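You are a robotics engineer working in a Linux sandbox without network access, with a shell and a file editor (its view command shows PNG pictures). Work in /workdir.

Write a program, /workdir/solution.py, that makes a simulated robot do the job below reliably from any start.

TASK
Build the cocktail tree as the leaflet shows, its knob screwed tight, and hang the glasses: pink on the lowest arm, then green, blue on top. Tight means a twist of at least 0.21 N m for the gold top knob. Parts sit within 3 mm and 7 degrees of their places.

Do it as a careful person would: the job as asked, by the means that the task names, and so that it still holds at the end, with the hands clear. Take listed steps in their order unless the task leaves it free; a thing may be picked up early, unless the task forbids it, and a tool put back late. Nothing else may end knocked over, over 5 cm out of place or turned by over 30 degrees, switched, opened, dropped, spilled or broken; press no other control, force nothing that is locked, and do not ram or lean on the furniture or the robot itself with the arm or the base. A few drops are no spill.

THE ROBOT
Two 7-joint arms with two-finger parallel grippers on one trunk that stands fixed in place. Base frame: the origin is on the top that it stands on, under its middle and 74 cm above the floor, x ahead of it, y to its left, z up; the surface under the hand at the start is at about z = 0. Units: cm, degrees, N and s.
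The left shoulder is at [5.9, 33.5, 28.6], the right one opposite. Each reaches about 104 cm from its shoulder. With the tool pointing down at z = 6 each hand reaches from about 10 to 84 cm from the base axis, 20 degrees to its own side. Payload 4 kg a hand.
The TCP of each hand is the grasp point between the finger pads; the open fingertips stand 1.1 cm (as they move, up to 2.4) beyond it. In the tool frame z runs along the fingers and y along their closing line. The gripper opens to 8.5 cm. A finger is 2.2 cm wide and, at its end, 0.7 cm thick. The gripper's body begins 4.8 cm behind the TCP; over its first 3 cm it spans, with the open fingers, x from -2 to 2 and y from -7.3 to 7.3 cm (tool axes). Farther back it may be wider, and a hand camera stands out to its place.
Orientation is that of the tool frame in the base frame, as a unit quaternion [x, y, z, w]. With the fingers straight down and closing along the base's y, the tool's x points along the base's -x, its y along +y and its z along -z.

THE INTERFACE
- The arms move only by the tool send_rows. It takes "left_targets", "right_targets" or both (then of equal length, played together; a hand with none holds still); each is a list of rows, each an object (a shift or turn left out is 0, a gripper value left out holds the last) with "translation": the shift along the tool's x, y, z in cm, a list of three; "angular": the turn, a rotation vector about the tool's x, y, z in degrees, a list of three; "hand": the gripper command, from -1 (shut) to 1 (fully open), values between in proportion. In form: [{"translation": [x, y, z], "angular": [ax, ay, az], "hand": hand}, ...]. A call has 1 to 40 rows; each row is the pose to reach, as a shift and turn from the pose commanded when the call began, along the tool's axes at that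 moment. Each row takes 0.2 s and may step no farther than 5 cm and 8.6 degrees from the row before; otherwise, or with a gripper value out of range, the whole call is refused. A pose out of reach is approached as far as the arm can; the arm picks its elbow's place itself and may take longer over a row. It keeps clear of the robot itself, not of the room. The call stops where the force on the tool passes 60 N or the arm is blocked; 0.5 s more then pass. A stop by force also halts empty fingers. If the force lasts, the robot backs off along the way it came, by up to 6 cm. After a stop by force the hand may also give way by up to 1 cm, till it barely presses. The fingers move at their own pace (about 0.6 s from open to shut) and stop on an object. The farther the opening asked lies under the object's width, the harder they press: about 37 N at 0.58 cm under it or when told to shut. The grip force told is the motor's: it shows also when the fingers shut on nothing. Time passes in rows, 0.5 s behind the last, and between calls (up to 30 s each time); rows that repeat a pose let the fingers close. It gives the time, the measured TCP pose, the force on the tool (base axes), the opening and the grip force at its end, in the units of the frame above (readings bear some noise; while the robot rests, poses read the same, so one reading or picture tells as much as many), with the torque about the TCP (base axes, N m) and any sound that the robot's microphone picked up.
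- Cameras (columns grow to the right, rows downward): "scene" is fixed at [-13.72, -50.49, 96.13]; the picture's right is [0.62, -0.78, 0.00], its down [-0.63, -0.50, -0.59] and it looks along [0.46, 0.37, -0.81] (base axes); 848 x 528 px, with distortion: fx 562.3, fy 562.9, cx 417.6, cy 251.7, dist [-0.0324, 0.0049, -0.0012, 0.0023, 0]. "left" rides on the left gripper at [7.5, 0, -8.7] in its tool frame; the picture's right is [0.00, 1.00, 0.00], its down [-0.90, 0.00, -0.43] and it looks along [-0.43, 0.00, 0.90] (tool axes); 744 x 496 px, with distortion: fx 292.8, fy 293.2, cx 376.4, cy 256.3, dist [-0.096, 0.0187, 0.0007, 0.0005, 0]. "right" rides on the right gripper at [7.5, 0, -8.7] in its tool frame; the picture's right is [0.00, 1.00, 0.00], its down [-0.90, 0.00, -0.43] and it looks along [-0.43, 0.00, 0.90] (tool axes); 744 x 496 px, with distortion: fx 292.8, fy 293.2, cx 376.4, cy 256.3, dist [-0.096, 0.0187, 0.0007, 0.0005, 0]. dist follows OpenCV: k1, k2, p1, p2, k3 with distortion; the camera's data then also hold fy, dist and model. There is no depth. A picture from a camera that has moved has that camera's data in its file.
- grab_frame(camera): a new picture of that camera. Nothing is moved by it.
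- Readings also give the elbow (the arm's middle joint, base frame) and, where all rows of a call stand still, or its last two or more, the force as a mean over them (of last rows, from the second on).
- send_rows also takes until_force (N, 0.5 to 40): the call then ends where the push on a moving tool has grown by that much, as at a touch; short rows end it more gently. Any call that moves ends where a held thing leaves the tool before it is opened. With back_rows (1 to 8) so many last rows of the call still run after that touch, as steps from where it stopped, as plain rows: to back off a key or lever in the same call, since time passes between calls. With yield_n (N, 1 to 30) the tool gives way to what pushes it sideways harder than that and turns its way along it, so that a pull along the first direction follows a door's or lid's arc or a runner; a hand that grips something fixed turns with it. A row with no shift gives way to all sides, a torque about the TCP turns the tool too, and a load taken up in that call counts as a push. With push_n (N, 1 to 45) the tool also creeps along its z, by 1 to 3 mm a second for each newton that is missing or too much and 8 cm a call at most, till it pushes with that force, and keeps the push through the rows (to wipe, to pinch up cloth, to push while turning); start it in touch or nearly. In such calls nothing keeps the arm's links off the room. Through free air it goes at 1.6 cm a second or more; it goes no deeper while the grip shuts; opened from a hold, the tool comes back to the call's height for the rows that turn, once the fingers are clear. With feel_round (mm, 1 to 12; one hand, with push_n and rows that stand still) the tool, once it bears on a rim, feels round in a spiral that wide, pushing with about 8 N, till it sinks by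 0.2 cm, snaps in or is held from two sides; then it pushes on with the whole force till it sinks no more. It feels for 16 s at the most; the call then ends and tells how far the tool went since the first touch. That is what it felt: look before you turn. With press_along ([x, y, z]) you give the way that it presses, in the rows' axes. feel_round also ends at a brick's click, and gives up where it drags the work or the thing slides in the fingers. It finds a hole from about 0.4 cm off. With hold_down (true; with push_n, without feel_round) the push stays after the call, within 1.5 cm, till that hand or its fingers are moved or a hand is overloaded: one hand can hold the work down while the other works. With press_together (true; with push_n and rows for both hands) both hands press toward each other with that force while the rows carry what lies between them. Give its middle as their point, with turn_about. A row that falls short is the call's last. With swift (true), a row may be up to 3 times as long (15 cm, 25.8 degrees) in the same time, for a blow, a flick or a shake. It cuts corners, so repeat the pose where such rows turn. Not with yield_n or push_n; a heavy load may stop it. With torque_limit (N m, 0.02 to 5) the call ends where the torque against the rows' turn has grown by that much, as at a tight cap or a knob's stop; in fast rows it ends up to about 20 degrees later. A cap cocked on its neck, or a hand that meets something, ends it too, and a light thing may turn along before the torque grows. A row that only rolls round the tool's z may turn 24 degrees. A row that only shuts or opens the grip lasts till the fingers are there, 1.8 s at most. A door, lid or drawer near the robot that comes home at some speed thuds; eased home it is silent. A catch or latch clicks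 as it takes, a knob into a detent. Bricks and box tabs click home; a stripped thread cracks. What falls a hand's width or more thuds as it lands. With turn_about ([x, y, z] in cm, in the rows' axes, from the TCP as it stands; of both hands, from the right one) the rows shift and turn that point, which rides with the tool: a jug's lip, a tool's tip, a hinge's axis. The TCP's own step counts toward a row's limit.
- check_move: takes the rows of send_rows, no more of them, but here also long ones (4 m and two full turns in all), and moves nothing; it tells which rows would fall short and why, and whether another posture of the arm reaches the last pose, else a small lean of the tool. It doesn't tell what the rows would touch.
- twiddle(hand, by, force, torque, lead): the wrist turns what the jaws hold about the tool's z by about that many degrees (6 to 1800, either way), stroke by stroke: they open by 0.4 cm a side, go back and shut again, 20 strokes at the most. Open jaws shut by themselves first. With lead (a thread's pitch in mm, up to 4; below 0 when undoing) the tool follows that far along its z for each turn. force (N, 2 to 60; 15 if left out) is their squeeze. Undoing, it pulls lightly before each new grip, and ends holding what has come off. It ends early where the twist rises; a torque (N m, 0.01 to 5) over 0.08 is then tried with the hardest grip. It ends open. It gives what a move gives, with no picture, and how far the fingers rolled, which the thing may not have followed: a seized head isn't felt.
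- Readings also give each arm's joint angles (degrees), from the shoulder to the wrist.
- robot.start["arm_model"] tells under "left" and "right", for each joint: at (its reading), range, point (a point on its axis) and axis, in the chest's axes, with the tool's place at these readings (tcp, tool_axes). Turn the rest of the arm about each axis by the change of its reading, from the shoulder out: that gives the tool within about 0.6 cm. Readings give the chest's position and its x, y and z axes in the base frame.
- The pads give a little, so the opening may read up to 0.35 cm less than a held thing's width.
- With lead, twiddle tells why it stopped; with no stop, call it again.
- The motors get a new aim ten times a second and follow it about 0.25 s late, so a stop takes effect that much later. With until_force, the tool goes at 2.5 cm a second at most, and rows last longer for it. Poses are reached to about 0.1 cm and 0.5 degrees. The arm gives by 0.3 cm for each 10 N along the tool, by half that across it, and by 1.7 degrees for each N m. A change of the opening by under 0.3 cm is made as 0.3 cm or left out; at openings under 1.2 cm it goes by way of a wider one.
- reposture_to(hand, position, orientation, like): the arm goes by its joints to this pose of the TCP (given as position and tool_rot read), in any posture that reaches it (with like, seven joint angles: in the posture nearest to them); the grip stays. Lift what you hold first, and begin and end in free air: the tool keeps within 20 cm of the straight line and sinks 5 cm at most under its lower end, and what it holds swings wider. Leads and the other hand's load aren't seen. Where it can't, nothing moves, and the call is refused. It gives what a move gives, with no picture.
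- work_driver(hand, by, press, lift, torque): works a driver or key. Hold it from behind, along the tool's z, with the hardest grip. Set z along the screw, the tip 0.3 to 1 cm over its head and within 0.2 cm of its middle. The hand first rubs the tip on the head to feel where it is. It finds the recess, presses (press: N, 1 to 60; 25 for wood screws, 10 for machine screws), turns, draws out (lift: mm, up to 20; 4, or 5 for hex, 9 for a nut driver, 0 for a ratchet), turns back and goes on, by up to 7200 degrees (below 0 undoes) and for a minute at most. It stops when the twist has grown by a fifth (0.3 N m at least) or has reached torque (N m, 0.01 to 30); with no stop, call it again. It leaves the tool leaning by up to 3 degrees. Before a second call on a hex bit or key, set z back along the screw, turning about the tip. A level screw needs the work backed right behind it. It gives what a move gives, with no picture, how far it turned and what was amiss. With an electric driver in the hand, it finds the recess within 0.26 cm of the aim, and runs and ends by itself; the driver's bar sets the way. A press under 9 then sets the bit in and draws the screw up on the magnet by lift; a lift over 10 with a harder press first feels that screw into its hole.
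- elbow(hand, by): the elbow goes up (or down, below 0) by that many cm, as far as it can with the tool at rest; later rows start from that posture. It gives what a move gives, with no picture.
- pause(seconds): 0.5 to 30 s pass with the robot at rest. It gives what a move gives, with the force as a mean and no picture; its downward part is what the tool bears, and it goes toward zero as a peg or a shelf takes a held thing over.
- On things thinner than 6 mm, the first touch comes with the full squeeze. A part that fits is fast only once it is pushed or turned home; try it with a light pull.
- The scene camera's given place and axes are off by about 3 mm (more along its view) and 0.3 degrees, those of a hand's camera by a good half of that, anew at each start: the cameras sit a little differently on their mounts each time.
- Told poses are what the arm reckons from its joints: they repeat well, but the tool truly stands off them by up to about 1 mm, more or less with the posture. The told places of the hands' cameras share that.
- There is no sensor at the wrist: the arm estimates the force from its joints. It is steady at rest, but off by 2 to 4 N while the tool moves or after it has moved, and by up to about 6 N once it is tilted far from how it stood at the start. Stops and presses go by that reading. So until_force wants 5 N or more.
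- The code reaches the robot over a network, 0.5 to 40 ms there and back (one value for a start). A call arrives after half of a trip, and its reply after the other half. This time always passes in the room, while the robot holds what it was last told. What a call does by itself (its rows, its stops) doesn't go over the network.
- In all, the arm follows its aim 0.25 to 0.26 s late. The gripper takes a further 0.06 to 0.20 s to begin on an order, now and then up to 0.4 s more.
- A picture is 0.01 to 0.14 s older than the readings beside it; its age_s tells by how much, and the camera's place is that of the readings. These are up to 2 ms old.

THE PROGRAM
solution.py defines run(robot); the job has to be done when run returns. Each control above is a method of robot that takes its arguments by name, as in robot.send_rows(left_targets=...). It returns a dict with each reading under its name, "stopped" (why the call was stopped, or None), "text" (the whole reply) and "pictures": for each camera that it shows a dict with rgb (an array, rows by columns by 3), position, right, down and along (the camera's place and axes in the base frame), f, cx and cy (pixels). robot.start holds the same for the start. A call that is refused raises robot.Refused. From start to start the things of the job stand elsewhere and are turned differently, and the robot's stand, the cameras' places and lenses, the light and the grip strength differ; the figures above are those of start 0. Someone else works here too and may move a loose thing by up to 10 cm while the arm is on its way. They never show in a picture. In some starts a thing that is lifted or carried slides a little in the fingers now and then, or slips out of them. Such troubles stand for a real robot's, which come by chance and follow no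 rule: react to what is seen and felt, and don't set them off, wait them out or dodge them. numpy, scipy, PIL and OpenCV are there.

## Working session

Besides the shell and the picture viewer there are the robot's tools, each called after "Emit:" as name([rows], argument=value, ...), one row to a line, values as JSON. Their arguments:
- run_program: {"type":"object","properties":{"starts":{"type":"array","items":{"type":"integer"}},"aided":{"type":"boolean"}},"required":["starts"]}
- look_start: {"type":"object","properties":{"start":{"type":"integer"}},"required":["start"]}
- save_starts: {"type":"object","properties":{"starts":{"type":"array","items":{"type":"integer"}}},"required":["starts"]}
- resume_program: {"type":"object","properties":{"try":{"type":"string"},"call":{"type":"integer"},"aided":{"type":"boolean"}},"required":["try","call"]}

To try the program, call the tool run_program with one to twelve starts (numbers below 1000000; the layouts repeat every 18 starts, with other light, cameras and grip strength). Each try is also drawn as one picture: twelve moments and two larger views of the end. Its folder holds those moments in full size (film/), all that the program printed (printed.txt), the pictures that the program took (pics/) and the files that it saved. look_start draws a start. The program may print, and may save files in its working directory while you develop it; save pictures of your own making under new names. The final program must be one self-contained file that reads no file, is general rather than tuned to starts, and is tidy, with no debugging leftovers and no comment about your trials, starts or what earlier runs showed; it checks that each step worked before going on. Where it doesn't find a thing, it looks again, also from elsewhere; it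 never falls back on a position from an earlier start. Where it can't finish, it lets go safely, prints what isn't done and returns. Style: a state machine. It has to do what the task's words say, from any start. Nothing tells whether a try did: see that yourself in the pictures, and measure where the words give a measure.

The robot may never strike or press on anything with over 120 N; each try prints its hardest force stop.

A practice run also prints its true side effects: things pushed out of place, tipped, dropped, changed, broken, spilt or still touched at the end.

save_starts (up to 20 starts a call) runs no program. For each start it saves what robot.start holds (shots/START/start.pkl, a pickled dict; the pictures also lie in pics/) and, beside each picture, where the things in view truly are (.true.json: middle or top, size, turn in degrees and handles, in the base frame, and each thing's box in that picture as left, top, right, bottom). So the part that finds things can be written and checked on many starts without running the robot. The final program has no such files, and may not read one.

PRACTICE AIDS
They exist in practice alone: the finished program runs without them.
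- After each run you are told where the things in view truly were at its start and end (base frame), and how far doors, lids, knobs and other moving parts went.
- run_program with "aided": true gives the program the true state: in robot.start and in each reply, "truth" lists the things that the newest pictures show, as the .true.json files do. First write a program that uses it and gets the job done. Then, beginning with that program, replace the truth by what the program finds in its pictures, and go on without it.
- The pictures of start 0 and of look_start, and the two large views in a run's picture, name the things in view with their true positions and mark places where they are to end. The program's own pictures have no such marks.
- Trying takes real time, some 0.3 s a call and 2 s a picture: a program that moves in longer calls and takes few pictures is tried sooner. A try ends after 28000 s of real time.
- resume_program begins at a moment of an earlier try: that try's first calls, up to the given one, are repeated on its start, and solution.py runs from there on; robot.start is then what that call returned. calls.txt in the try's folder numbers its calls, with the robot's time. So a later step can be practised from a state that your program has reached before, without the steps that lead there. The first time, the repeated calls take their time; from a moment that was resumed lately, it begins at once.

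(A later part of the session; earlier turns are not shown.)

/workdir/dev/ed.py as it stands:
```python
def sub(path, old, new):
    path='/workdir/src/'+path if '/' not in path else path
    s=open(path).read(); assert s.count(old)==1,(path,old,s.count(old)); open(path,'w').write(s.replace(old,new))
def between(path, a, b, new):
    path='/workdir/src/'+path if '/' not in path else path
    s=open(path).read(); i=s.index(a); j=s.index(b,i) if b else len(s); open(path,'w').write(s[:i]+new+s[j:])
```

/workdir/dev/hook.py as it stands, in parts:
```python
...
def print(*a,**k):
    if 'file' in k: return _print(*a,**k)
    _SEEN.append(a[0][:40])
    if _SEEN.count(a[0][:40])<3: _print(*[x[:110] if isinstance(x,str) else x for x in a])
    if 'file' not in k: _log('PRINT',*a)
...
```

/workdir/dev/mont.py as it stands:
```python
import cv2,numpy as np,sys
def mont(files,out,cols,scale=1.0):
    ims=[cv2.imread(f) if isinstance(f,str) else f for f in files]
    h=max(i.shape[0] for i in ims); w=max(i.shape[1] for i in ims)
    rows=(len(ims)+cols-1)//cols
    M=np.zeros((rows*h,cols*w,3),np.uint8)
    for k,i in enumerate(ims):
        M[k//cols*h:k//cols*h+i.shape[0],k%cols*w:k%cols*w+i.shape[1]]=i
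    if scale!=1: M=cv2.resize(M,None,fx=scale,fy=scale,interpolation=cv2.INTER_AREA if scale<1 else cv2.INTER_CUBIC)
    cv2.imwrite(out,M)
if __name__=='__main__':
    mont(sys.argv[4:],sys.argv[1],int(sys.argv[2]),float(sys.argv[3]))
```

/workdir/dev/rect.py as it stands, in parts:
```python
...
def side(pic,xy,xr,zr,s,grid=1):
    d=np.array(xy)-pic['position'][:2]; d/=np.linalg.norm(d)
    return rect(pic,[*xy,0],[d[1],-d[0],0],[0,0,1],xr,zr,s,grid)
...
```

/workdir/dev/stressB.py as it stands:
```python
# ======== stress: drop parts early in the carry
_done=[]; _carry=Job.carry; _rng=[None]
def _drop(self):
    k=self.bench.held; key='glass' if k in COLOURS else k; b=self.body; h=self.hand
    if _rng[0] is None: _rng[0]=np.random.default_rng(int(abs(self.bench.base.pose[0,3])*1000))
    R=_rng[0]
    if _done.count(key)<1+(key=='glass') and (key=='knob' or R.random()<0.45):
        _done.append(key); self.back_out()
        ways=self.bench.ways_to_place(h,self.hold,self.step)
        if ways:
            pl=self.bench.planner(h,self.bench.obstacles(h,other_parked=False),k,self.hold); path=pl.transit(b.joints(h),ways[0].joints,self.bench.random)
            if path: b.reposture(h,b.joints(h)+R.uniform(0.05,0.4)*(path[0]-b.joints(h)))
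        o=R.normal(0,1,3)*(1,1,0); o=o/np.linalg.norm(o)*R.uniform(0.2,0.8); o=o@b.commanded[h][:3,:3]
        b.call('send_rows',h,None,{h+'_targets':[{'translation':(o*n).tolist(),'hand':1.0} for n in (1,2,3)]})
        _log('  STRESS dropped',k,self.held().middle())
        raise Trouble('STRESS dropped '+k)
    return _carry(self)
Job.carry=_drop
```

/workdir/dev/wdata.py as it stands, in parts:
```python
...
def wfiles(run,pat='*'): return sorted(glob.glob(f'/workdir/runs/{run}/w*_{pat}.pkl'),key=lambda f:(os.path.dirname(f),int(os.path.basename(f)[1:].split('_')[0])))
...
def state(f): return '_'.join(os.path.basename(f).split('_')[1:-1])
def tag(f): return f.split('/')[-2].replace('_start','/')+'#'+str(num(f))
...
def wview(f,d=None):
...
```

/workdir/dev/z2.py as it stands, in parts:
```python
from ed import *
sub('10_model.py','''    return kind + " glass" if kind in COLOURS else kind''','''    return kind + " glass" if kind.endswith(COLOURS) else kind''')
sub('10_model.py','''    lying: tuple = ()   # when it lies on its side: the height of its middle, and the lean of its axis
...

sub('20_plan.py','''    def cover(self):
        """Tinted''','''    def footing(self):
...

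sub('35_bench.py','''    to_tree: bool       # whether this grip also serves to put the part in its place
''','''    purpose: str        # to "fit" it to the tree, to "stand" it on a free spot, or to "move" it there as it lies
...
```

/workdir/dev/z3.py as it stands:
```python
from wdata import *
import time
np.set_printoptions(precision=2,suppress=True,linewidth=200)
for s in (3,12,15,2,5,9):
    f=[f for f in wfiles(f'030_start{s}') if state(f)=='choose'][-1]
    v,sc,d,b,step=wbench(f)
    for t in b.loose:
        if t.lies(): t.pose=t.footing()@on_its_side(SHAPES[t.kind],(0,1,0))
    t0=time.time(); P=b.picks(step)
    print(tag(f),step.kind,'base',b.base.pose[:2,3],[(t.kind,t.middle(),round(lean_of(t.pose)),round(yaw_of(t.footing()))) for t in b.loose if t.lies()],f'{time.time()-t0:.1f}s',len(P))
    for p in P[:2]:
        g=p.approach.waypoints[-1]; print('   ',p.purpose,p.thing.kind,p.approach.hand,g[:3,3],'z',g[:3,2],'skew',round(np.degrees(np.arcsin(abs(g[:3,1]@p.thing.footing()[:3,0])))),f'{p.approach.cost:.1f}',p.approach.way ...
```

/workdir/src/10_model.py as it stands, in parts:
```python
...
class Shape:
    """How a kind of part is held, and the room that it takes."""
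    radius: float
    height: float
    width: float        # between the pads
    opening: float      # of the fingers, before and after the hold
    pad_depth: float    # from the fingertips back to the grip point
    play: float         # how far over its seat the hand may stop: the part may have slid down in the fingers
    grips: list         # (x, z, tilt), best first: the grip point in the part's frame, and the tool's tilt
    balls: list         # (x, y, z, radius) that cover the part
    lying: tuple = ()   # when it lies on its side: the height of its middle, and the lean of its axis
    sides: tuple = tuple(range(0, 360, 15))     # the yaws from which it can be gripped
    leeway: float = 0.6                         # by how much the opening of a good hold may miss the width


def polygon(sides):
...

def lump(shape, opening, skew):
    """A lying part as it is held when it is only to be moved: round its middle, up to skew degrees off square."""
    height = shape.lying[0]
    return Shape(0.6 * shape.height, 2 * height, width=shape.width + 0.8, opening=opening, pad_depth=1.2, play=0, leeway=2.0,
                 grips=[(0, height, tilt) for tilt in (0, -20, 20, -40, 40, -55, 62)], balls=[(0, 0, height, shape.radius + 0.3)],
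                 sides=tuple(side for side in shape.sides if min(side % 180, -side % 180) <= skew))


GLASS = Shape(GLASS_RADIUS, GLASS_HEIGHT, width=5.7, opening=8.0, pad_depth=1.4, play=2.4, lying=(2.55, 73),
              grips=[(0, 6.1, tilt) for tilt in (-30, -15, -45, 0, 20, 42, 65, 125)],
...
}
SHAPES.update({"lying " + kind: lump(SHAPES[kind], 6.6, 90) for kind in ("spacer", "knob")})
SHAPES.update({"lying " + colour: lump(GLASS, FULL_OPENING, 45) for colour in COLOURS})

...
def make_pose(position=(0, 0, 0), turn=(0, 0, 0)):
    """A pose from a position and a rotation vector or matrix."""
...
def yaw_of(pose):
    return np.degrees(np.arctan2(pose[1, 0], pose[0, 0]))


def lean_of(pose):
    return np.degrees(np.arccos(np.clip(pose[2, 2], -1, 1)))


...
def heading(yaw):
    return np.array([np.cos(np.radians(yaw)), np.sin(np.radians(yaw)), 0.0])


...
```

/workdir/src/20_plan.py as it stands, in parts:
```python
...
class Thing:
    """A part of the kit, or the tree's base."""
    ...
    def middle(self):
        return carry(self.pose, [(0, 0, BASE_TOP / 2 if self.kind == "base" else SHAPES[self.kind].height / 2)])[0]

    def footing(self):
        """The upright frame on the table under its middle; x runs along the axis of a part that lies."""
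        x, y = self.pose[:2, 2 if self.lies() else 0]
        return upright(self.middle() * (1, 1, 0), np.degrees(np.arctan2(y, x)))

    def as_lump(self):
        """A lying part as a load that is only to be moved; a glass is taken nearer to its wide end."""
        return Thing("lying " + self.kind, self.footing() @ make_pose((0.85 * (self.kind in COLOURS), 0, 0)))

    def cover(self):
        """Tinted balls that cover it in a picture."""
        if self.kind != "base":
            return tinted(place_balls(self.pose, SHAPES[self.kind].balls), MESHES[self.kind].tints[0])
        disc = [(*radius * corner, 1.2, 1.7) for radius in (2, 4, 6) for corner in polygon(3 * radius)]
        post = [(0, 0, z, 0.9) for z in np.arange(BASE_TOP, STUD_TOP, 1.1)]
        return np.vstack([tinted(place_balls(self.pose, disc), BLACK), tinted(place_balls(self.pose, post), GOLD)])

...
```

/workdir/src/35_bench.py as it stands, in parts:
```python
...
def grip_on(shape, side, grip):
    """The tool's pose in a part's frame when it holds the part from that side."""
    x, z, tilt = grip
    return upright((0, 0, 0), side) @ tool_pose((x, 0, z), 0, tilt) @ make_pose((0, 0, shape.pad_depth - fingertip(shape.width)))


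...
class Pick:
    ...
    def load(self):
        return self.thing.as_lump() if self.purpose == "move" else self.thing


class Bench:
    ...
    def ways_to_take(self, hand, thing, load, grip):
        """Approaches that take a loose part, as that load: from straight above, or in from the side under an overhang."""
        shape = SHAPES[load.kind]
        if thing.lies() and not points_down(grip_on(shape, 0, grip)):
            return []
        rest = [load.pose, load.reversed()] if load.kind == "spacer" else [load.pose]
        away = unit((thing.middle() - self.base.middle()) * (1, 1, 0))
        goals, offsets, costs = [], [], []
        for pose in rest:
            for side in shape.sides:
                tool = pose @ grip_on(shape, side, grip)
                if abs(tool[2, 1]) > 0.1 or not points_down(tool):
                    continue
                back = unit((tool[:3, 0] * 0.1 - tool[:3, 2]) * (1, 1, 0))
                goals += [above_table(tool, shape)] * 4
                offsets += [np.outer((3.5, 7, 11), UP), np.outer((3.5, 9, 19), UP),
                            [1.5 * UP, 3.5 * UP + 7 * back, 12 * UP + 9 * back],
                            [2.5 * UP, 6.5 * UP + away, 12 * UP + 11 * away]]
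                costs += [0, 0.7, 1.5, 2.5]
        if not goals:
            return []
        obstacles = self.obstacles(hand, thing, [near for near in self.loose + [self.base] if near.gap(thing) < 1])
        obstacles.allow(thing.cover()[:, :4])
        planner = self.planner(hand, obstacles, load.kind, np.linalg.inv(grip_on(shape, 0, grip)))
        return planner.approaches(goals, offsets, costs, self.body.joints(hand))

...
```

```bash
cd /workdir && grep -n "STRESS dropped\|loose \[(" runs/030_start2/log.txt | cut -c1-220 | head -20; ls runs/030_start2 | grep -v pkl; cd dev; python3 - <<'E'
from wdata import *
fs=[f for f in wfiles('030_start2') if 'scene' not in f]
for f in fs[-12:]:
    d=load(f); print(tag(f),state(f),d['cam'],[(t['centre'],t['yaw'],t['tilt']) for t in d['truth'] if 'pink' in t['name']])
E
```

```text
47: 131.8   STRESS dropped arm [31.5  45.77 12.95]
48: 131.8 PRINT Setback: STRESS dropped arm.
197: 402.8   STRESS dropped knob [38.52  5.72 21.07]
198: 402.8 PRINT Setback: STRESS dropped knob.
227: 445.3   missing [] hunches [] loose [('pink', array([38.5,  7.7,  2.6]), 73)]
282: 733.8   STRESS dropped pink [30.05  2.2  19.92]
283: 733.8 PRINT Setback: STRESS dropped pink.
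287: 735.1   missing ['pink'] hunches [] loose [('pink', array([38.5,  7.7,  2.6]), 73)]
294: 745.3   missing ['pink'] hunches [] loose [('pink', array([38.5,  7.7,  2.6]), 73)]
298: 752.5   missing ['pink'] hunches [] loose [('pink', array([38.5,  7.7,  2.6]), 73)]
302: 762.9   missing ['pink'] hunches [] loose [('pink', array([38.5,  7.7,  2.6]), 73)]
307: 777.7   missing [] hunches [] loose [('pink', array([38.5,  7.7,  2.6]), 73), ('pink', array([36.2, 11.5,  2.6]), 73)]
316: 790.1   missing [] hunches [] loose [('pink', array([38.5,  7.7,  2.6]), 73), ('pink', array([36.2, 11.5,  2.6]), 73)]
325: 797.5   missing [] hunches [] loose [('pink', array([38.5,  7.7,  2.6]), 73), ('pink', array([36.2, 11.5,  2.6]), 73)]
334: 804.9   missing [] hunches [] loose [('pink', array([38.5,  7.7,  2.6]), 73), ('pink', array([36.2, 11.5,  2.6]), 73)]
343: 812.3   missing [] hunches [] loose [('pink', array([38.5,  7.7,  2.6]), 73), ('pink', array([36.2, 11.5,  2.6]), 73)]
352: 819.9   missing [] hunches [] loose [('pink', array([38.5,  7.7,  2.6]), 73), ('pink', array([36.2, 11.5,  2.6]), 73)]
361: 827.4   missing [] hunches [] loose [('pink', array([38.5,  7.7,  2.6]), 73), ('pink', array([36.2, 11.5,  2.6]), 73)]
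370: 834.8   missing [] hunches [] loose [('pink', array([38.5,  7.7,  2.6]), 73), ('pink', array([36.2, 11.5,  2.6]), 73)]
379: 842.0   missing [] hunches [] loose [('pink', array([38.5,  7.7,  2.6]), 73), ('pink', array([36.2, 11.5,  2.6]), 73)]
calls.txt
film
film.png
log.txt
pics
printed.txt
solution.py
030/2#490 recover right [([36.2, 11.5, 2.5], -157.0, 73), ([39.1, 7.1, 2.6], -41.0, 73)]
030/2#494 measure_tree right [([36.2, 11.5, 2.5], -157.0, 73), ([39.1, 7.1, 2.6], -41.0, 73)]
030/2#496 measure_tree right [([36.2, 11.5, 2.5], -157.0, 73), ([39.1, 7.1, 2.6], -41.0, 73)]
030/2#501 recover right [([36.2, 11.5, 2.5], -157.0, 73), ([39.1, 7.1, 2.6], -41.0, 73)]
030/2#505 measure_tree right [([36.2, 11.5, 2.5], -157.0, 73), ([39.1, 7.1, 2.6], -41.0, 73)]
030/2#507 measure_tree right [([36.2, 11.5, 2.5], -157.0, 73), ([39.1, 7.1, 2.6], -41.0, 73)]
030/2#512 recover right [([36.2, 11.5, 2.5], -157.0, 73), ([39.1, 7.1, 2.6], -41.0, 73)]
030/2#516 measure_tree right [([36.2, 11.5, 2.5], -157.0, 73), ([39.1, 7.1, 2.6], -41.0, 73)]
030/2#518 measure_tree right [([36.2, 11.5, 2.5], -157.0, 73), ([39.1, 7.1, 2.6], -41.0, 73)]
030/2#523 recover right [([36.2, 11.5, 2.5], -157.0, 73), ([39.1, 7.1, 2.6], -41.0, 73)]
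030/2#527 measure_tree right [([36.2, 11.5, 2.5], -157.0, 73), ([39.1, 7.1, 2.6], -41.0, 73)]
030/2#529 measure_tree right [([36.2, 11.5, 2.5], -157.0, 73), ([39.1, 7.1, 2.6], -41.0, 73)]
```

```bash
cd /workdir/dev && cat > z4.py <<'E'
from ed import *
between('10_model.py','def lump(','GLASS = Shape(','''def lump(shape, opening, bulge):
    """A lying part as it is held when it is only to be moved: round its middle, from any side."""
    height = shape.lying[0]
    return Shape(0.6 * shape.height, 2 * height, width=shape.width + 0.8, opening=opening, pad_depth=1.2, play=0,
                 grips=[(0, height, tilt) for tilt in (0, -20, 20, -40, 40, -55, 62)], leeway=1.8, bulge=bulge,
                 balls=[(0, 0, height, shape.radius + 0.3)])


''')
sub('10_model.py','''may miss the width
''','''may miss the width
    bulge: float = 0.0                          # how far from its middle a lying part is best gripped across
''')
sub('10_model.py','6.6, 90)','6.6, 0)')
sub('10_model.py','FULL_OPENING, 45)','FULL_OPENING, 1.0)')
between('20_plan.py','    def as_lump(self):','    def cover(self):','''    def as_lump(self):
        return Thing("lying " + self.kind, self.footing())

''')
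sub('35_bench.py','''                tool = pose @ grip_on(shape, side, grip)
''','''                square = 1 if load is thing else abs(heading(side)[0])
                tool = pose @ make_pose((shape.bulge * square, 0, 0)) @ grip_on(shape, side, grip)
''')
sub('35_bench.py','costs += [0, 0.7, 1.5, 2.5]','costs += [cost + 4 * (1 - square) for cost in (0, 0.7, 1.5, 2.5)]')
E
python3 z4.py && python3 z3.py && cd .. && dev/build.sh dev/hook.py dev/stressB.py
```

```text
030/3#430 knob base [24.5  -7.78] [('knob', array([41.35, 43.66,  1.58]), 85, 97)] 1.4s 27
    move knob left [41.35 43.66  2.71] z [-0. -0. -1.] skew 0 2.9 [ 0.  0. 11.]
    move knob left [41.35 43.66  2.71] z [-0. -0. -1.] skew 15 2.9 [ 0.  0. 11.]
030/12#776 pink base [36.56 23.82] [('pink', array([30.29, 37.55,  2.55]), 73, -20)] 1.3s 15
    move pink left [30.69 37.76  3.02] z [ 0.11 -0.63 -0.77] skew 60 5.6 [ 0.  0. 19.]
    move pink left [30.72 37.58  3.12] z [ 0.06 -0.34 -0.94] skew 60 6.7 [ 0.  0. 19.]
030/15#682 knob base [26.41 -1.86] [('knob', array([63.21, -6.55,  1.58]), 85, 99)] 0.9s 12
    move knob right [62.5  -6.66  2.74] z [ 0.64  0.1  -0.77] skew 90 8.7 [-8.9  -1.34 12.  ]
    move knob left [62.5  -6.66  2.74] z [ 0.64  0.1  -0.77] skew 90 8.8 [-8.9  -1.34 12.  ]
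030/2#533 pink base [25.64 20.95] [('pink', array([38.48,  7.68,  2.55]), 73, 49), ('pink', array([36.2 , 11.48,  2.55]), 73, 68)] 1.4s 0
030/5#414 knob base [29.54 31.92] [('knob', array([40.75, 26.01,  1.58]), 85, -101)] 1.0s 24
    move knob left [40.97 25.7   2.81] z [-0.19  0.28 -0.94] skew 45 5.3 [ 5.03 -7.46 12.  ]
    move knob right [40.97 25.7   2.81] z [-0.19  0.28 -0.94] skew 45 5.4 [ 5.03 -7.46 12.  ]
030/9#1256 pink base [31.41 -6.22] [('pink', array([40.  , 17.27,  2.55]), 73, -120)] 0.8s 6
    stand pink left [38.62 14.87  3.97] z [ 0.07  0.12 -0.99] skew 0 2.7 [ 0.  0. 19.]
    stand pink left [38.62 14.87  3.97] z [ 0.07  0.12 -0.99] skew 0 3.1 [ 0.  0. 11.]
2085 solution.py
```

Emit:
run_program(starts=[3,12,15,2,5,9], aided=true)

```text
start 3: the program ran to its end; ended at 1179 s after 687 calls; force stops 0; side effects: ct pink1 was dropped, not set down; ct arm2 was dropped, not set down; ct knob was dropped, not set down; picture: runs/031_start3/film.png
truly, at the start (base frame, cm): tree base middle [24.7, -7.7, 10.3], turned 94.0 degrees; gold tree arm middle [19.9, 13.6, 0.6], turned -108.0 degrees; pink tasting glass middle [39.1, -21.6, 3.3], turned -117.0 degrees; pink tasting glass middle [52.2, -20.3, 3.3], turned 179.0 degrees; short black spacer middle [53.7, -28.6, 2.3], turned -67.0 degrees; gold tree arm middle [32.9, 16.2, 0.6], turned -86.0 degrees; green tasting glass middle [10.8, -43.0, 3.3], turned -137.0 degrees; green tasting glass middle [33.5, -45.2, 3.3], turned -32.0 degrees; short black spacer middle [44.5, -6.2, 2.3], turned -105.0 degrees; gold tree arm middle [41.8, 17.8, 0.6], turned -91.0 degrees; blue tasting glass middle [29.4, -35.0, 3.3], turned -140.0 degrees; blue tasting glass middle [27.5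, -22.8, 3.3], turned -29.0 degrees; gold top knob middle [41.5, -36.5, 2.2], turned 80.0 degrees; leaflet middle [57.7, 18.8, 13.3], turned -86.0 degrees
truly, at the end (base frame, cm): tree base middle [24.7, -7.7, 10.3], turned 94.0 degrees; short black spacer middle [24.7, -7.8, 16.0], turned -55.0 degrees; gold tree arm middle [24.7, -7.7, 7.5], turned 153.0 degrees; pink tasting glass middle [32.2, -11.6, 8.6], turned -114.0 degrees; pink tasting glass middle [35.5, -8.6, 3.0], turned -134.0 degrees; short black spacer middle [24.6, -7.8, 10.3], turned -1.0 degrees; gold tree arm middle [24.6, -7.8, 13.2], turned 33.0 degrees; green tasting glass middle [10.8, -43.0, 3.3], turned -137.0 degrees; green tasting glass middle [33.5, -45.2, 3.3], turned -32.0 degrees; short black spacer middle [24.7, -7.8, 4.6], turned -132.0 degrees; gold tree arm middle [24.7, -7.8, 18.9], turned -87.0 degrees; blue tasting glass middle [29.4, -35.0, 3.3], turned -140.0 degrees; blue tasting glass middle [27.5, -22.8, 3.3], turned -29.0 degrees; gold top knob middle [24.7, -7.7, 21.6], turned 22.0 degrees
Setback: the left hand was stopped: stopped in row 2 (left hand): the held thing left the tool; the commanded 
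Setback: STRESS dropped spacer.
Setback: STRESS dropped arm.
Setback: STRESS dropped knob.
Setback: STRESS dropped pink.
Setback: no pink glass is in sight and within reach.
Setback: no pink glass is in sight and within reach.
Not done: 1 x pink glass to fit, 2 x green glass to fit, 2 x blue glass to fit

start 12: the program ran to its end; ended at 1153 s after 747 calls; force stops 0; side effects: none; picture: runs/031_start12/film.png
truly, at the start (base frame, cm): tree base middle [36.5, 23.9, 10.3], turned 7.0 degrees; short black spacer middle [28.3, -2.6, 2.3], turned 164.0 degrees; gold tree arm middle [14.7, 58.6, 0.6], turned -142.0 degrees; pink tasting glass middle [17.0, 38.5, 3.3], turned -138.0 degrees; pink tasting glass middle [30.4, 5.1, 3.3], turned 61.0 degrees; short black spacer middle [53.2, 1.5, 2.3], turned 169.0 degrees; gold tree arm middle [30.1, 49.3, 0.6], turned -90.0 degrees; green tasting glass middle [22.0, 28.8, 3.3], turned 30.0 degrees; green tasting glass middle [26.8, -11.0, 3.3], turned 17.0 degrees; short black spacer middle [58.7, 20.1, 2.3], turned -151.0 degrees; gold tree arm middle [37.9, 49.9, 0.6], turned -91.0 degrees; blue tasting glass middle [15.3, -5.5, 3.3], turned -175.0 degrees; blue tasting glass middle [50.4, 15.0, 3.3], turned 83.0 degrees; gold top knob middle [18.4, -20.5, 2.2], turned 123.0 degrees; leaflet middle [57.4, 52.0, 13.3], turned -89.0 degrees
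truly, at the end (base frame, cm): tree base middle [36.5, 23.9, 10.3], turned 7.0 degrees; short black spacer middle [36.5, 23.9, 10.3], turned 146.0 degrees; gold tree arm middle [36.5, 23.9, 7.5], turned -113.0 degrees; pink tasting glass middle [33.3, 16.0, 8.6], turned -27.0 degrees; pink tasting glass middle [39.8, 31.7, 8.6], turned -157.0 degrees; short black spacer middle [36.5, 24.0, 4.6], turned -155.0 degrees; gold tree arm middle [36.5, 23.9, 18.9], turned -172.0 degrees; green tasting glass middle [41.7, 17.2, 14.3], turned 69.0 degrees; green tasting glass middle [31.4, 30.7, 14.3], turned -88.0 degrees; short black spacer middle [36.5, 23.8, 16.0], turned 8.0 degrees; gold tree arm middle [36.5, 23.9, 13.2], turned 127.0 degrees; blue tasting glass middle [45.0, 25.0, 20.0], turned -117.0 degrees; blue tasting glass middle [28.0, 22.7, 20.0], turned 136.0 degrees; gold top knob middle [36.5, 23.9, 21.6], turned 164.0 degrees
Setback: STRESS dropped spacer.
Setback: the left hand was stopped: stopped in row 1 (left hand): the held thing left the tool; the commanded 
Setback: STRESS dropped knob.
Setback: STRESS dropped pink.
Setback: the left hand was stopped: stopped in row 3 (left hand): the held thing left the tool; the commanded 
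Setback: STRESS dropped pink.
The tree is built, its knob is tight and the glasses hang.

start 15: the program ran to its end; ended at 1208 s after 733 calls; force stops 0; side effects: ct knob was dropped, not set down; ct pink1 was dropped, not set down; ct arm2 was dropped, not set down; picture: runs/031_start15/film.png
truly, at the start (base frame, cm): tree base middle [26.5, -2.0, 10.3], turned -90.0 degrees; short black spacer middle [22.0, -50.5, 2.3], turned -134.0 degrees; gold tree arm middle [7.5, 16.5, 0.6], turned 53.0 degrees; pink tasting glass middle [39.5, -4.4, 3.3], turned 155.0 degrees; pink tasting glass middle [37.8, -22.8, 3.3], turned 107.0 degrees; short black spacer middle [12.9, -8.2, 2.3], turned 117.0 degrees; gold tree arm middle [22.9, 18.8, 0.6], turned -79.0 degrees; green tasting glass middle [7.3, -21.3, 3.3], turned 140.0 degrees; green tasting glass middle [29.3, -36.1, 3.3], turned -100.0 degrees; short black spacer middle [56.8, -24.0, 2.3], turned 109.0 degrees; gold tree arm middle [34.8, 27.1, 0.6], turned -80.0 degrees; blue tasting glass middle [19.4, -33.6, 3.3], turned -116.0 degrees; blue tasting glass middle [17.4, -15.9, 3.3], turned -152.0 degrees; gold top knob middle [42.1, -35.6, 2.2], turned 163.0 degrees; leaflet middle [53.5, 25.9, 13.3], turned -90.0 degrees
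truly, at the end (base frame, cm): tree base middle [26.5, -2.0, 10.3], turned -90.0 degrees; short black spacer middle [26.5, -1.9, 10.3], turned -149.0 degrees; gold tree arm middle [26.5, -2.0, 18.9], turned -31.0 degrees; pink tasting glass middle [33.9, 2.3, 8.6], turned -115.0 degrees; pink tasting glass middle [40.5, -41.8, 3.3], turned -77.0 degrees; short black spacer middle [26.5, -1.9, 16.0], turned -106.0 degrees; gold tree arm middle [26.5, -2.0, 7.5], turned -150.0 degrees; green tasting glass middle [7.3, -21.3, 3.3], turned 140.0 degrees; green tasting glass middle [46.1, -13.4, 3.3], turned -40.0 degrees; short black spacer middle [26.4, -2.0, 4.6], turned 108.0 degrees; gold tree arm middle [26.5, -2.0, 13.2], turned -91.0 degrees; blue tasting glass middle [19.4, -33.6, 3.3], turned -116.0 degrees; blue tasting glass middle [17.4, -15.9, 3.3], turned -152.0 degrees; gold top knob middle [26.5, -2.0, 21.6], turned -98.0 degrees
Setback: STRESS dropped spacer.
Setback: STRESS dropped arm.
Setback: the right arm was stopped on its way: stopped (right hand): the held thing left the tool; the command
Setback: STRESS dropped knob.
Setback: no knob is in sight and within reach.
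Setback: STRESS dropped pink.
Setback: no pink glass is in sight and within reach.
Setback: no pink glass is in sight and within reach.
Not done: 1 x pink glass to fit, 2 x green glass to fit, 2 x blue glass to fit

start 2: the program ran to its end; ended at 798 s after 581 calls; force stops 0; side effects: none; picture: runs/031_start2/film.png
truly, at the start (base frame, cm): tree base middle [25.8, 20.9, 10.3], turned 66.0 degrees; short black spacer middle [46.1, 15.3, 2.3], turned 1.0 degrees; gold tree arm middle [7.6, 53.6, 0.6], turned 166.0 degrees; pink tasting glass middle [27.0, 0.8, 3.3], turned 141.0 degrees; pink tasting glass middle [36.2, 3.3, 3.3], turned -4.0 degrees; short black spacer middle [32.4, -14.8, 2.3], turned -157.0 degrees; gold tree arm middle [30.0, 46.7, 0.6], turned -73.0 degrees; green tasting glass middle [13.8, -2.0, 3.3], turned -11.0 degrees; green tasting glass middle [45.1, 8.5, 3.3], turned 151.0 degrees; short black spacer middle [19.8, -12.7, 2.3], turned 174.0 degrees; gold tree arm middle [42.6, 49.7, 0.6], turned -94.0 degrees; blue tasting glass middle [49.6, -22.4, 3.3], turned 160.0 degrees; blue tasting glass middle [51.4, 23.0, 3.3], turned 69.0 degrees; gold top knob middle [42.6, -5.1, 2.2], turned -115.0 degrees; leaflet middle [58.4, 54.2, 13.3], turned -91.0 degrees
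truly, at the end (base frame, cm): tree base middle [25.8, 20.9, 10.3], turned 66.0 degrees; short black spacer middle [25.8, 20.9, 16.1], turned -54.0 degrees; gold tree arm middle [25.8, 20.9, 18.9], turned -54.0 degrees; pink tasting glass middle [27.0, 0.8, 3.3], turned 141.0 degrees; pink tasting glass middle [49.0, -5.3, 3.3], turned -65.0 degrees; short black spacer middle [25.7, 20.8, 4.7], turned -135.0 degrees; gold tree arm middle [25.8, 20.9, 7.5], turned -174.0 degrees; green tasting glass middle [13.8, -2.0, 3.3], turned -11.0 degrees; green tasting glass middle [31.2, -11.3, 3.3], turned 90.0 degrees; short black spacer middle [25.7, 20.9, 10.4], turned -151.0 degrees; gold tree arm middle [25.8, 20.9, 13.2], turned 66.0 degrees; blue tasting glass middle [49.6, -22.4, 3.3], turned 160.0 degrees; blue tasting glass middle [51.4, 23.0, 3.3], turned 69.0 degrees; gold top knob middle [47.2, 4.0, 2.2], turned 12.0 degrees
Setback: STRESS dropped arm.
Setback: STRESS dropped spacer.
Setback: STRESS dropped knob.
Setback: no knob is in sight and within reach.
Setback: no knob is in sight and within reach.
Not done: 1 x knob to fit, 2 x pink glass to fit, 2 x green glass to fit, 2 x blue glass to fit, the knob to tighten

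start 5: the program ran to its end; ended at 1796 s after 1092 calls; force stops 0; side effects: ct pink1 was dropped, not set down; ct arm2 was dropped, not set down; picture: runs/031_start5/film.png
truly, at the start (base frame, cm): tree base middle [29.6, 31.8, 10.3], turned -14.0 degrees; short black spacer middle [25.4, 9.4, 2.3], turned 11.0 degrees; gold tree arm middle [7.7, 50.1, 0.6], turned -64.0 degrees; pink tasting glass middle [44.7, 31.2, 3.3], turned 20.0 degrees; pink tasting glass middle [56.4, 17.0, 3.3], turned -84.0 degrees; short black spacer middle [39.4, -11.9, 2.3], turned -77.0 degrees; gold tree arm middle [29.2, 63.3, 0.6], turned 101.0 degrees; green tasting glass middle [17.7, 14.2, 3.3], turned 72.0 degrees; green tasting glass middle [46.9, -3.3, 3.3], turned -176.0 degrees; short black spacer middle [5.6, 13.4, 2.3], turned -32.0 degrees; gold tree arm middle [40.0, 60.7, 0.6], turned -80.0 degrees; blue tasting glass middle [8.0, 6.8, 3.3], turned 174.0 degrees; blue tasting glass middle [33.5, 13.5, 3.3], turned 124.0 degrees; gold top knob middle [35.6, -1.4, 2.2], turned -20.0 degrees; leaflet middle [57.7, 62.3, 13.3], turned -86.0 degrees
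truly, at the end (base frame, cm): tree base middle [29.6, 31.8, 10.3], turned -14.0 degrees; short black spacer middle [29.7, 31.8, 4.6], turned 42.0 degrees; gold tree arm middle [29.6, 31.8, 13.2], turned 105.0 degrees; pink tasting glass middle [35.6, 37.9, 8.6], turned 125.0 degrees; pink tasting glass middle [23.6, 25.7, 8.6], turned 141.0 degrees; short black spacer middle [29.7, 31.9, 10.3], turned 13.0 degrees; gold tree arm middle [29.6, 31.8, 7.5], turned 45.0 degrees; green tasting glass middle [27.4, 40.1, 14.3], turned -119.0 degrees; green tasting glass middle [31.9, 23.6, 14.3], turned 39.0 degrees; short black spacer middle [29.7, 31.8, 16.0], turned 123.0 degrees; gold tree arm middle [29.7, 31.8, 18.9], turned -15.0 degrees; blue tasting glass middle [37.9, 29.6, 20.0], turned 83.0 degrees; blue tasting glass middle [21.6, 34.1, 20.0], turned -180.0 degrees; gold top knob middle [29.6, 31.8, 21.6], turned -123.0 degrees
truly, parts that move: door lever turns from 0 (shut) to 40 (open) degrees: -0 at the start, -0 to -0 on the way, -0 at the end
Setback: STRESS dropped arm.
Setback: STRESS dropped spacer.
Setback: the left hand was stopped: stopped in row 2 (left hand): the held thing left the tool; the commanded 
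Setback: the left hand was stopped: stopped in row 1 (left hand): the held thing left the tool; the commanded 
Setback: the left arm was stopped on its way: stopped (left hand): the held thing left the tool; the commanded
A part is no longer where it was.
Setback: STRESS dropped pink.
Setback: STRESS dropped pink.
A part is no longer where it was.
Setback: the right hand was stopped: stopped in row 2 (right hand): the held thing left the tool; the commande
The tree is built, its knob is tight and the glasses hang.

start 9: the program ran to its end; ended at 1538 s after 1199 calls; force stops 0; side effects: ct pink0 was dropped, not set down; ct knob was dropped, not set down; ct arm2 was dropped, not set down; picture: runs/031_start9/film.png
truly, at the start (base frame, cm): tree base middle [31.4, -6.1, 10.3], turned 91.0 degrees; short black spacer middle [34.2, -33.8, 2.3], turned 158.0 degrees; gold tree arm middle [11.1, 6.5, 0.6], turned -88.0 degrees; pink tasting glass middle [50.8, -19.2, 3.3], turned 79.0 degrees; pink tasting glass middle [56.9, -35.9, 3.3], turned 100.0 degrees; short black spacer middle [19.6, -41.0, 2.3], turned -80.0 degrees; gold tree arm middle [32.8, 16.8, 0.6], turned -85.0 degrees; green tasting glass middle [24.5, -31.5, 3.3], turned -18.0 degrees; green tasting glass middle [12.3, -13.9, 3.3], turned -152.0 degrees; short black spacer middle [45.6, -51.1, 2.3], turned 4.0 degrees; gold tree arm middle [42.2, 22.0, 0.6], turned -84.0 degrees; blue tasting glass middle [28.8, -57.3, 3.3], turned -30.0 degrees; blue tasting glass middle [34.1, -25.5, 3.3], turned -39.0 degrees; gold top knob middle [26.1, -42.6, 2.2], turned -36.0 degrees; leaflet middle [58.1, 25.3, 13.3], turned -89.0 degrees; leaflet middle [58.9, -83.0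, 13.3], turned -90.0 degrees
truly, at the end (base frame, cm): tree base middle [31.4, -6.1, 10.3], turned 91.0 degrees; gold tree arm middle [31.4, -6.1, 18.9], turned -89.0 degrees; pink tasting glass middle [41.8, -11.6, 2.6], turned 68.0 degrees; pink tasting glass middle [37.0, 17.2, 3.3], turned -164.0 degrees; gold tree arm middle [31.4, -6.1, 7.5], turned -29.0 degrees; green tasting glass middle [24.5, -31.5, 3.3], turned -18.0 degrees; green tasting glass middle [12.3, -13.9, 3.3], turned -152.0 degrees; short black spacer middle [31.4, -6.2, 4.6], turned 84.0 degrees; gold tree arm middle [31.4, -6.1, 13.2], turned 31.0 degrees; blue tasting glass middle [28.8, -57.3, 3.3], turned -30.0 degrees; blue tasting glass middle [34.1, -25.5, 3.3], turned -39.0 degrees; gold top knob middle [31.4, -6.1, 21.6], turned -76.0 degrees
Setback: STRESS dropped spacer.
Setback: STRESS dropped arm.
Setback: STRESS dropped knob.
Setback: STRESS dropped pink.
Not done: 2 x pink glass to fit, 2 x green glass to fit, 2 x blue glass to fit
```

```bash
cd /workdir && for s in 3 15 2 9; do echo "=== $s"; grep "PRINT\|picks\|STRESS d" runs/031_start$s/log.txt | grep -v "fit " | cut -c1-170 | awk '!s[$2 $3 $4 $5 $6 $7 $8 $9]++ || 0' | tail -22; done
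```

```text
=== 3
  67.5 PRINT Setback: the left hand was stopped: stopped in row 2 (left hand): the held thing left the tool; the commanded pose is now the measured one.
 211.7   STRESS dropped spacer [ 11.32 -20.96  14.2 ]
 211.7 PRINT Setback: STRESS dropped spacer.
 319.5   picks 3 move spacer [ 24.45 -30.07   1.23] 90
 354.2   picks 6 stand spacer [ 45.78 -10.28   1.23] 90
 461.8   STRESS dropped arm [41.13  7.19 18.26]
 461.8 PRINT Setback: STRESS dropped arm.
 533.7   STRESS dropped knob [ 40.86 -33.32  14.74]
 533.7 PRINT Setback: STRESS dropped knob.
 546.5   picks 3 stand knob [ 43.98 -32.99   1.58] 90
 897.0   STRESS dropped pink [43.61 -4.85 18.96]
 897.0 PRINT Setback: STRESS dropped pink.
 909.8   picks 0
 909.8 PRINT Setback: no pink glass is in sight and within reach.
1178.6 PRINT Not done: 1 x pink glass to fit, 2 x green glass to fit, 2 x blue glass to fit
=== 15
  79.8   STRESS dropped spacer [19.6  -8.63 20.77]
  79.8 PRINT Setback: STRESS dropped spacer.
 180.3   STRESS dropped arm [34.64 23.58 14.06]
 180.3 PRINT Setback: STRESS dropped arm.
 321.7 PRINT Setback: the right arm was stopped on its way: stopped (right hand): the held thing left the tool; the commanded pose is now the measured one.
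 383.1   picks 15 stand spacer [ 41.73 -56.63   1.23] 90
 513.0   STRESS dropped knob [ 49.53 -26.24  20.18]
 513.0 PRINT Setback: STRESS dropped knob.
 525.8   picks 0
 525.8 PRINT Setback: no knob is in sight and within reach.
 544.6   picks 18 stand knob [ 60.35 -29.67   1.58] 91
 890.1   STRESS dropped pink [ 40.12 -24.96  31.04]
 890.1 PRINT Setback: STRESS dropped pink.
 903.1   picks 36 stand green [ 29.34 -36.18   3.3 ] 0
 932.0 PRINT Setback: no pink glass is in sight and within reach.
1207.7 PRINT Not done: 1 x pink glass to fit, 2 x green glass to fit, 2 x blue glass to fit
=== 2
 204.4   STRESS dropped arm [43.24 42.7  12.98]
 204.4 PRINT Setback: STRESS dropped arm.
 293.3   STRESS dropped spacer [43.72 17.84 14.53]
 293.3 PRINT Setback: STRESS dropped spacer.
 312.9   picks 18 move spacer [42.88 19.02  1.23] 90
 340.8   picks 6 stand spacer [51.89 -2.62  1.23] 90
 471.1   STRESS dropped knob [40.86 -1.67 16.94]
 471.1 PRINT Setback: STRESS dropped knob.
 505.1   picks 81 stand green [44.92  8.41  3.3 ] 0
 541.2   picks 42 stand pink [36.18  3.22  3.3 ] 0
 578.0   picks 0
 578.0 PRINT Setback: no knob is in sight and within reach.
 797.9 PRINT Not done: 1 x knob to fit, 2 x pink glass to fit, 2 x green glass to fit, 2 x blue glass to fit, the knob to tighten
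=== 9
  76.4   STRESS dropped spacer [ 47.04 -40.64  16.73]
  76.4 PRINT Setback: STRESS dropped spacer.
 252.4   STRESS dropped arm [35.12 14.47 14.93]
 252.4 PRINT Setback: STRESS dropped arm.
 381.1   STRESS dropped knob [ 35.07 -44.06  16.94]
 381.1 PRINT Setback: STRESS dropped knob.
 402.6   picks 18 move knob [ 39.27 -22.97   1.58] 91
 439.1   picks 30 move knob [52.33 -5.82  1.58] 93
 465.7   picks 12 stand knob [37.02 17.52  1.58] 85
 772.2   STRESS dropped pink [ 48.8  -13.2   16.61]
 772.2 PRINT Setback: STRESS dropped pink.
 793.6   picks 33 stand pink [ 57.02 -35.71   3.3 ] 0
 819.8   picks 38 stand pink [52.   -3.71  3.3 ] 0
 840.1   picks 42 stand pink [37.   14.29  3.3 ] 0
 860.5   picks 42 stand pink [37.   17.29  3.3 ] 0
 882.4   picks 42 stand pink [34.   17.29  3.3 ] 0
 925.3   picks 42 stand pink [40.   17.29  3.3 ] 0
1112.3   picks 42 stand pink [40.   14.29  3.3 ] 0
1538.0 PRINT Not done: 2 x pink glass to fit, 2 x green glass to fit, 2 x blue glass to fit
```

```bash
cd /workdir && for s in 3 15 2 9; do echo "=== $s"; awk '/STRESS dropped/{n=NR} {a[NR]=$0} END{for(i=n;i<n+34;i++)print a[i]}' runs/031_start$s/log.txt | grep -v "==\| at \|send_rows" | cut -c1-200; done; cd dev; python3 - <<'E'
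from wdata import *
from mont import mont
ims=[]
for s,k in ((3,'pink'),(15,'pink'),(2,'knob'),(9,'pink')):
    fs=[f for f in wfiles(f'031_start{s}') if 'scene' not in f and state(f) in('recover','search','measure_tree')]
    f=fs[-2]; v,sc,d=wview(f); print(tag(f),state(f),[(t['centre'],t['yaw'],t['tilt']) for t in d['truth'] if k in t['name']],[(t.kind,t.middle().round(1),round(lean_of(t.pose)),round(yaw_of(t.footing()))) for t in sc.bench.loose if t.kind==k])
    ims.append(v.rgb[:,:,::-1])
mont(ims,'/tmp/m.png',2,1.0)
E
```

```text
=== 3
 897.0 PRINT Setback: STRESS dropped pink.
 898.4   missing [] hunches [] loose [('pink', array([35.3, -8.5,  2.6]), 73)]
 906.2   tree True [24.6  -7.83  0.  ] -27.1 err [-0.1  -0.13  0.05] yaw 94.0 tilt 0
 909.8   picks 0
 909.8 PRINT Setback: no pink glass is in sight and within reach.
 909.8   missing ['pink'] hunches [('pink', array([35.63, -8.5 ,  2.55]))] loose []
 920.5   posture off [20.3  0.2 20.3  0.3  0.1  0.6  0.2]
 928.0   #518 seated pink False err [-15.09   7.54  -0.  ] yaw -114.0 tilt 0
 928.0   missing ['pink'] hunches [('pink', array([35.69, -8.47,  2.55]))] loose []
 928.0   lookout [35.69 -8.47  2.55]
 939.6   missing [] hunches [] loose [('pink', array([35.4, -8.6,  2.6]), 73)]
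 946.9   tree True [24.6  -7.81  0.  ] -27.1 err [-0.1  -0.11  0.05] yaw 94.0 tilt 0
 950.5   picks 0
=== 15
 890.1 PRINT Setback: STRESS dropped pink.
 891.4   missing [] hunches [] loose [('pink', array([ 40.6, -41.5,   3.3]), 180)]
 899.7   tree True [26.55 -1.77  0.  ] -30.5 err [0.05 0.23 0.05] yaw -90.0 tilt 0
 903.1   picks 36 stand green [ 29.34 -36.18   3.3 ] 0
 910.6   #528 relocate True green [ 29.34 -35.84   0.  ] moved 0.35 [0.96] [1.] err [0.04 0.26 0.  ] yaw -100.0 tilt 0
 912.6   #531 relocate True green [ 29.38 -35.85   0.  ] moved 0.04 [0.95 0.98] [1. 1.] err [0.08 0.25 0.  ] yaw -100.0 tilt 0
 914.6   #533 relocate True green [ 29.36 -35.85   0.  ] moved 0.02 [1.] [1.] err [0.06 0.25 0.  ] yaw -100.0 tilt 0
 932.0   picks 0
 932.0 PRINT Setback: no pink glass is in sight and within reach.
 932.0   missing [] hunches [] loose [('pink', array([ 40.4, -41.5,   3.3]), 180)]
=== 2
 471.1 PRINT Setback: STRESS dropped knob.
 472.6   missing ['knob'] hunches [('knob', array([47.22,  4.15,  2.15])), ('knob', array([51.08, 74.45,  1.58])), ('knob', array([54.98, 78.73,  1.58])), ('knob', array([ 66.79, -31.42,   1.58])), ('
 490.2   #359 seated knob None err [-21.41  16.9   19.45] yaw 12.0 tilt 180
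 490.2   missing ['knob'] hunches [('knob', array([47.2 ,  4.09,  2.15])), ('knob', array([63.27, 34.  ,  1.58])), ('knob', array([53.37, 76.67,  1.58])), ('knob', array([49.5 , 61.8 ,  2.15])), ('kno
 490.2   lookout [47.2   4.09  2.15]
 495.1   missing [] hunches [] loose [('knob', array([47.2,  4.1,  2.2]), 180)]
 501.5   tree True [25.66 20.95  0.  ] 5.6 err [-0.14  0.05  0.05] yaw 66.0 tilt 0
 505.1   picks 81 stand green [44.92  8.41  3.3 ] 0
 521.8   #378 relocate True green [45.1  8.5  0. ] moved 0.20 [0.96] [1.] err [-0. -0.  0.] yaw 151.0 tilt 0
 523.9   #381 relocate True green [45.11  8.48  0.  ] moved 0.02 [0.96 0.96] [1.   0.94] err [ 0.01 -0.02  0.  ] yaw 151.0 tilt 0
 526.0   #383 relocate True green [45.12  8.45  0.  ] moved 0.03 [0.97] [0.88] err [ 0.02 -0.05  0.  ] yaw 151.0 tilt 0
=== 9
 772.2 PRINT Setback: STRESS dropped pink.
 773.5   missing ['pink'] hunches [('pink', array([ 41.67, -11.56,   2.55]))] loose []
 782.5   #434 seated pink False err [-2.91  1.32  6.  ] yaw 68.0 tilt 73
 782.5   missing [] hunches [] loose [('pink', array([ 41.7, -11.6,   2.6]), 73)]
 790.1   tree True [31.4  -6.18  0.  ] -29.2 err [ 0.   -0.08  0.05] yaw 91.0 tilt 0
 793.6   picks 33 stand pink [ 57.02 -35.71   3.3 ] 0
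 800.1   #447 relocate True pink [ 56.99 -35.84   0.  ] moved 0.13 [1.] [1.] err [0.09 0.06 0.  ] yaw 100.0 tilt 0
 802.2   #450 relocate True pink [ 57.   -35.85   0.  ] moved 0.01 [1.   0.91] [1. 1.] err [0.1  0.05 0.  ] yaw 100.0 tilt 0
 805.6   #454 relocate True pink [ 56.92 -35.89   0.  ] moved 0.08 [0.97] [1.] err [0.02 0.01 0.  ] yaw 100.0 tilt 0
 819.8   picks 38 stand pink [52.   -3.71  3.3 ] 0
031/3#679 measure_tree [([32.2, -11.6, 8.6], -114.0, 0), ([35.5, -8.6, 3.0], -134.0, 62)] [('pink', array([35.4, -8.7,  2.6]), 73, -134)]
031/15#722 measure_tree [([33.9, 2.3, 8.6], -115.0, 0), ([40.5, -41.8, 3.3], -77.0, 180)] [('pink', array([ 40.3, -41.8,   3.3]), 180, 0)]
031/2#573 measure_tree [([47.2, 4.0, 2.2], 12.0, 180)] [('knob', array([47.1,  4.1,  2.2]), 180, 0)]
031/9#437 measure_tree [([41.8, -11.6, 2.6], 68.0, 73), ([56.9, -35.9, 3.3], 100.0, 0)] [('pink', array([ 57. , -35.7,   3.3]), 0, 0), ('pink', array([ 41.7, -11.6,   2.6]), 73, 151)]
```

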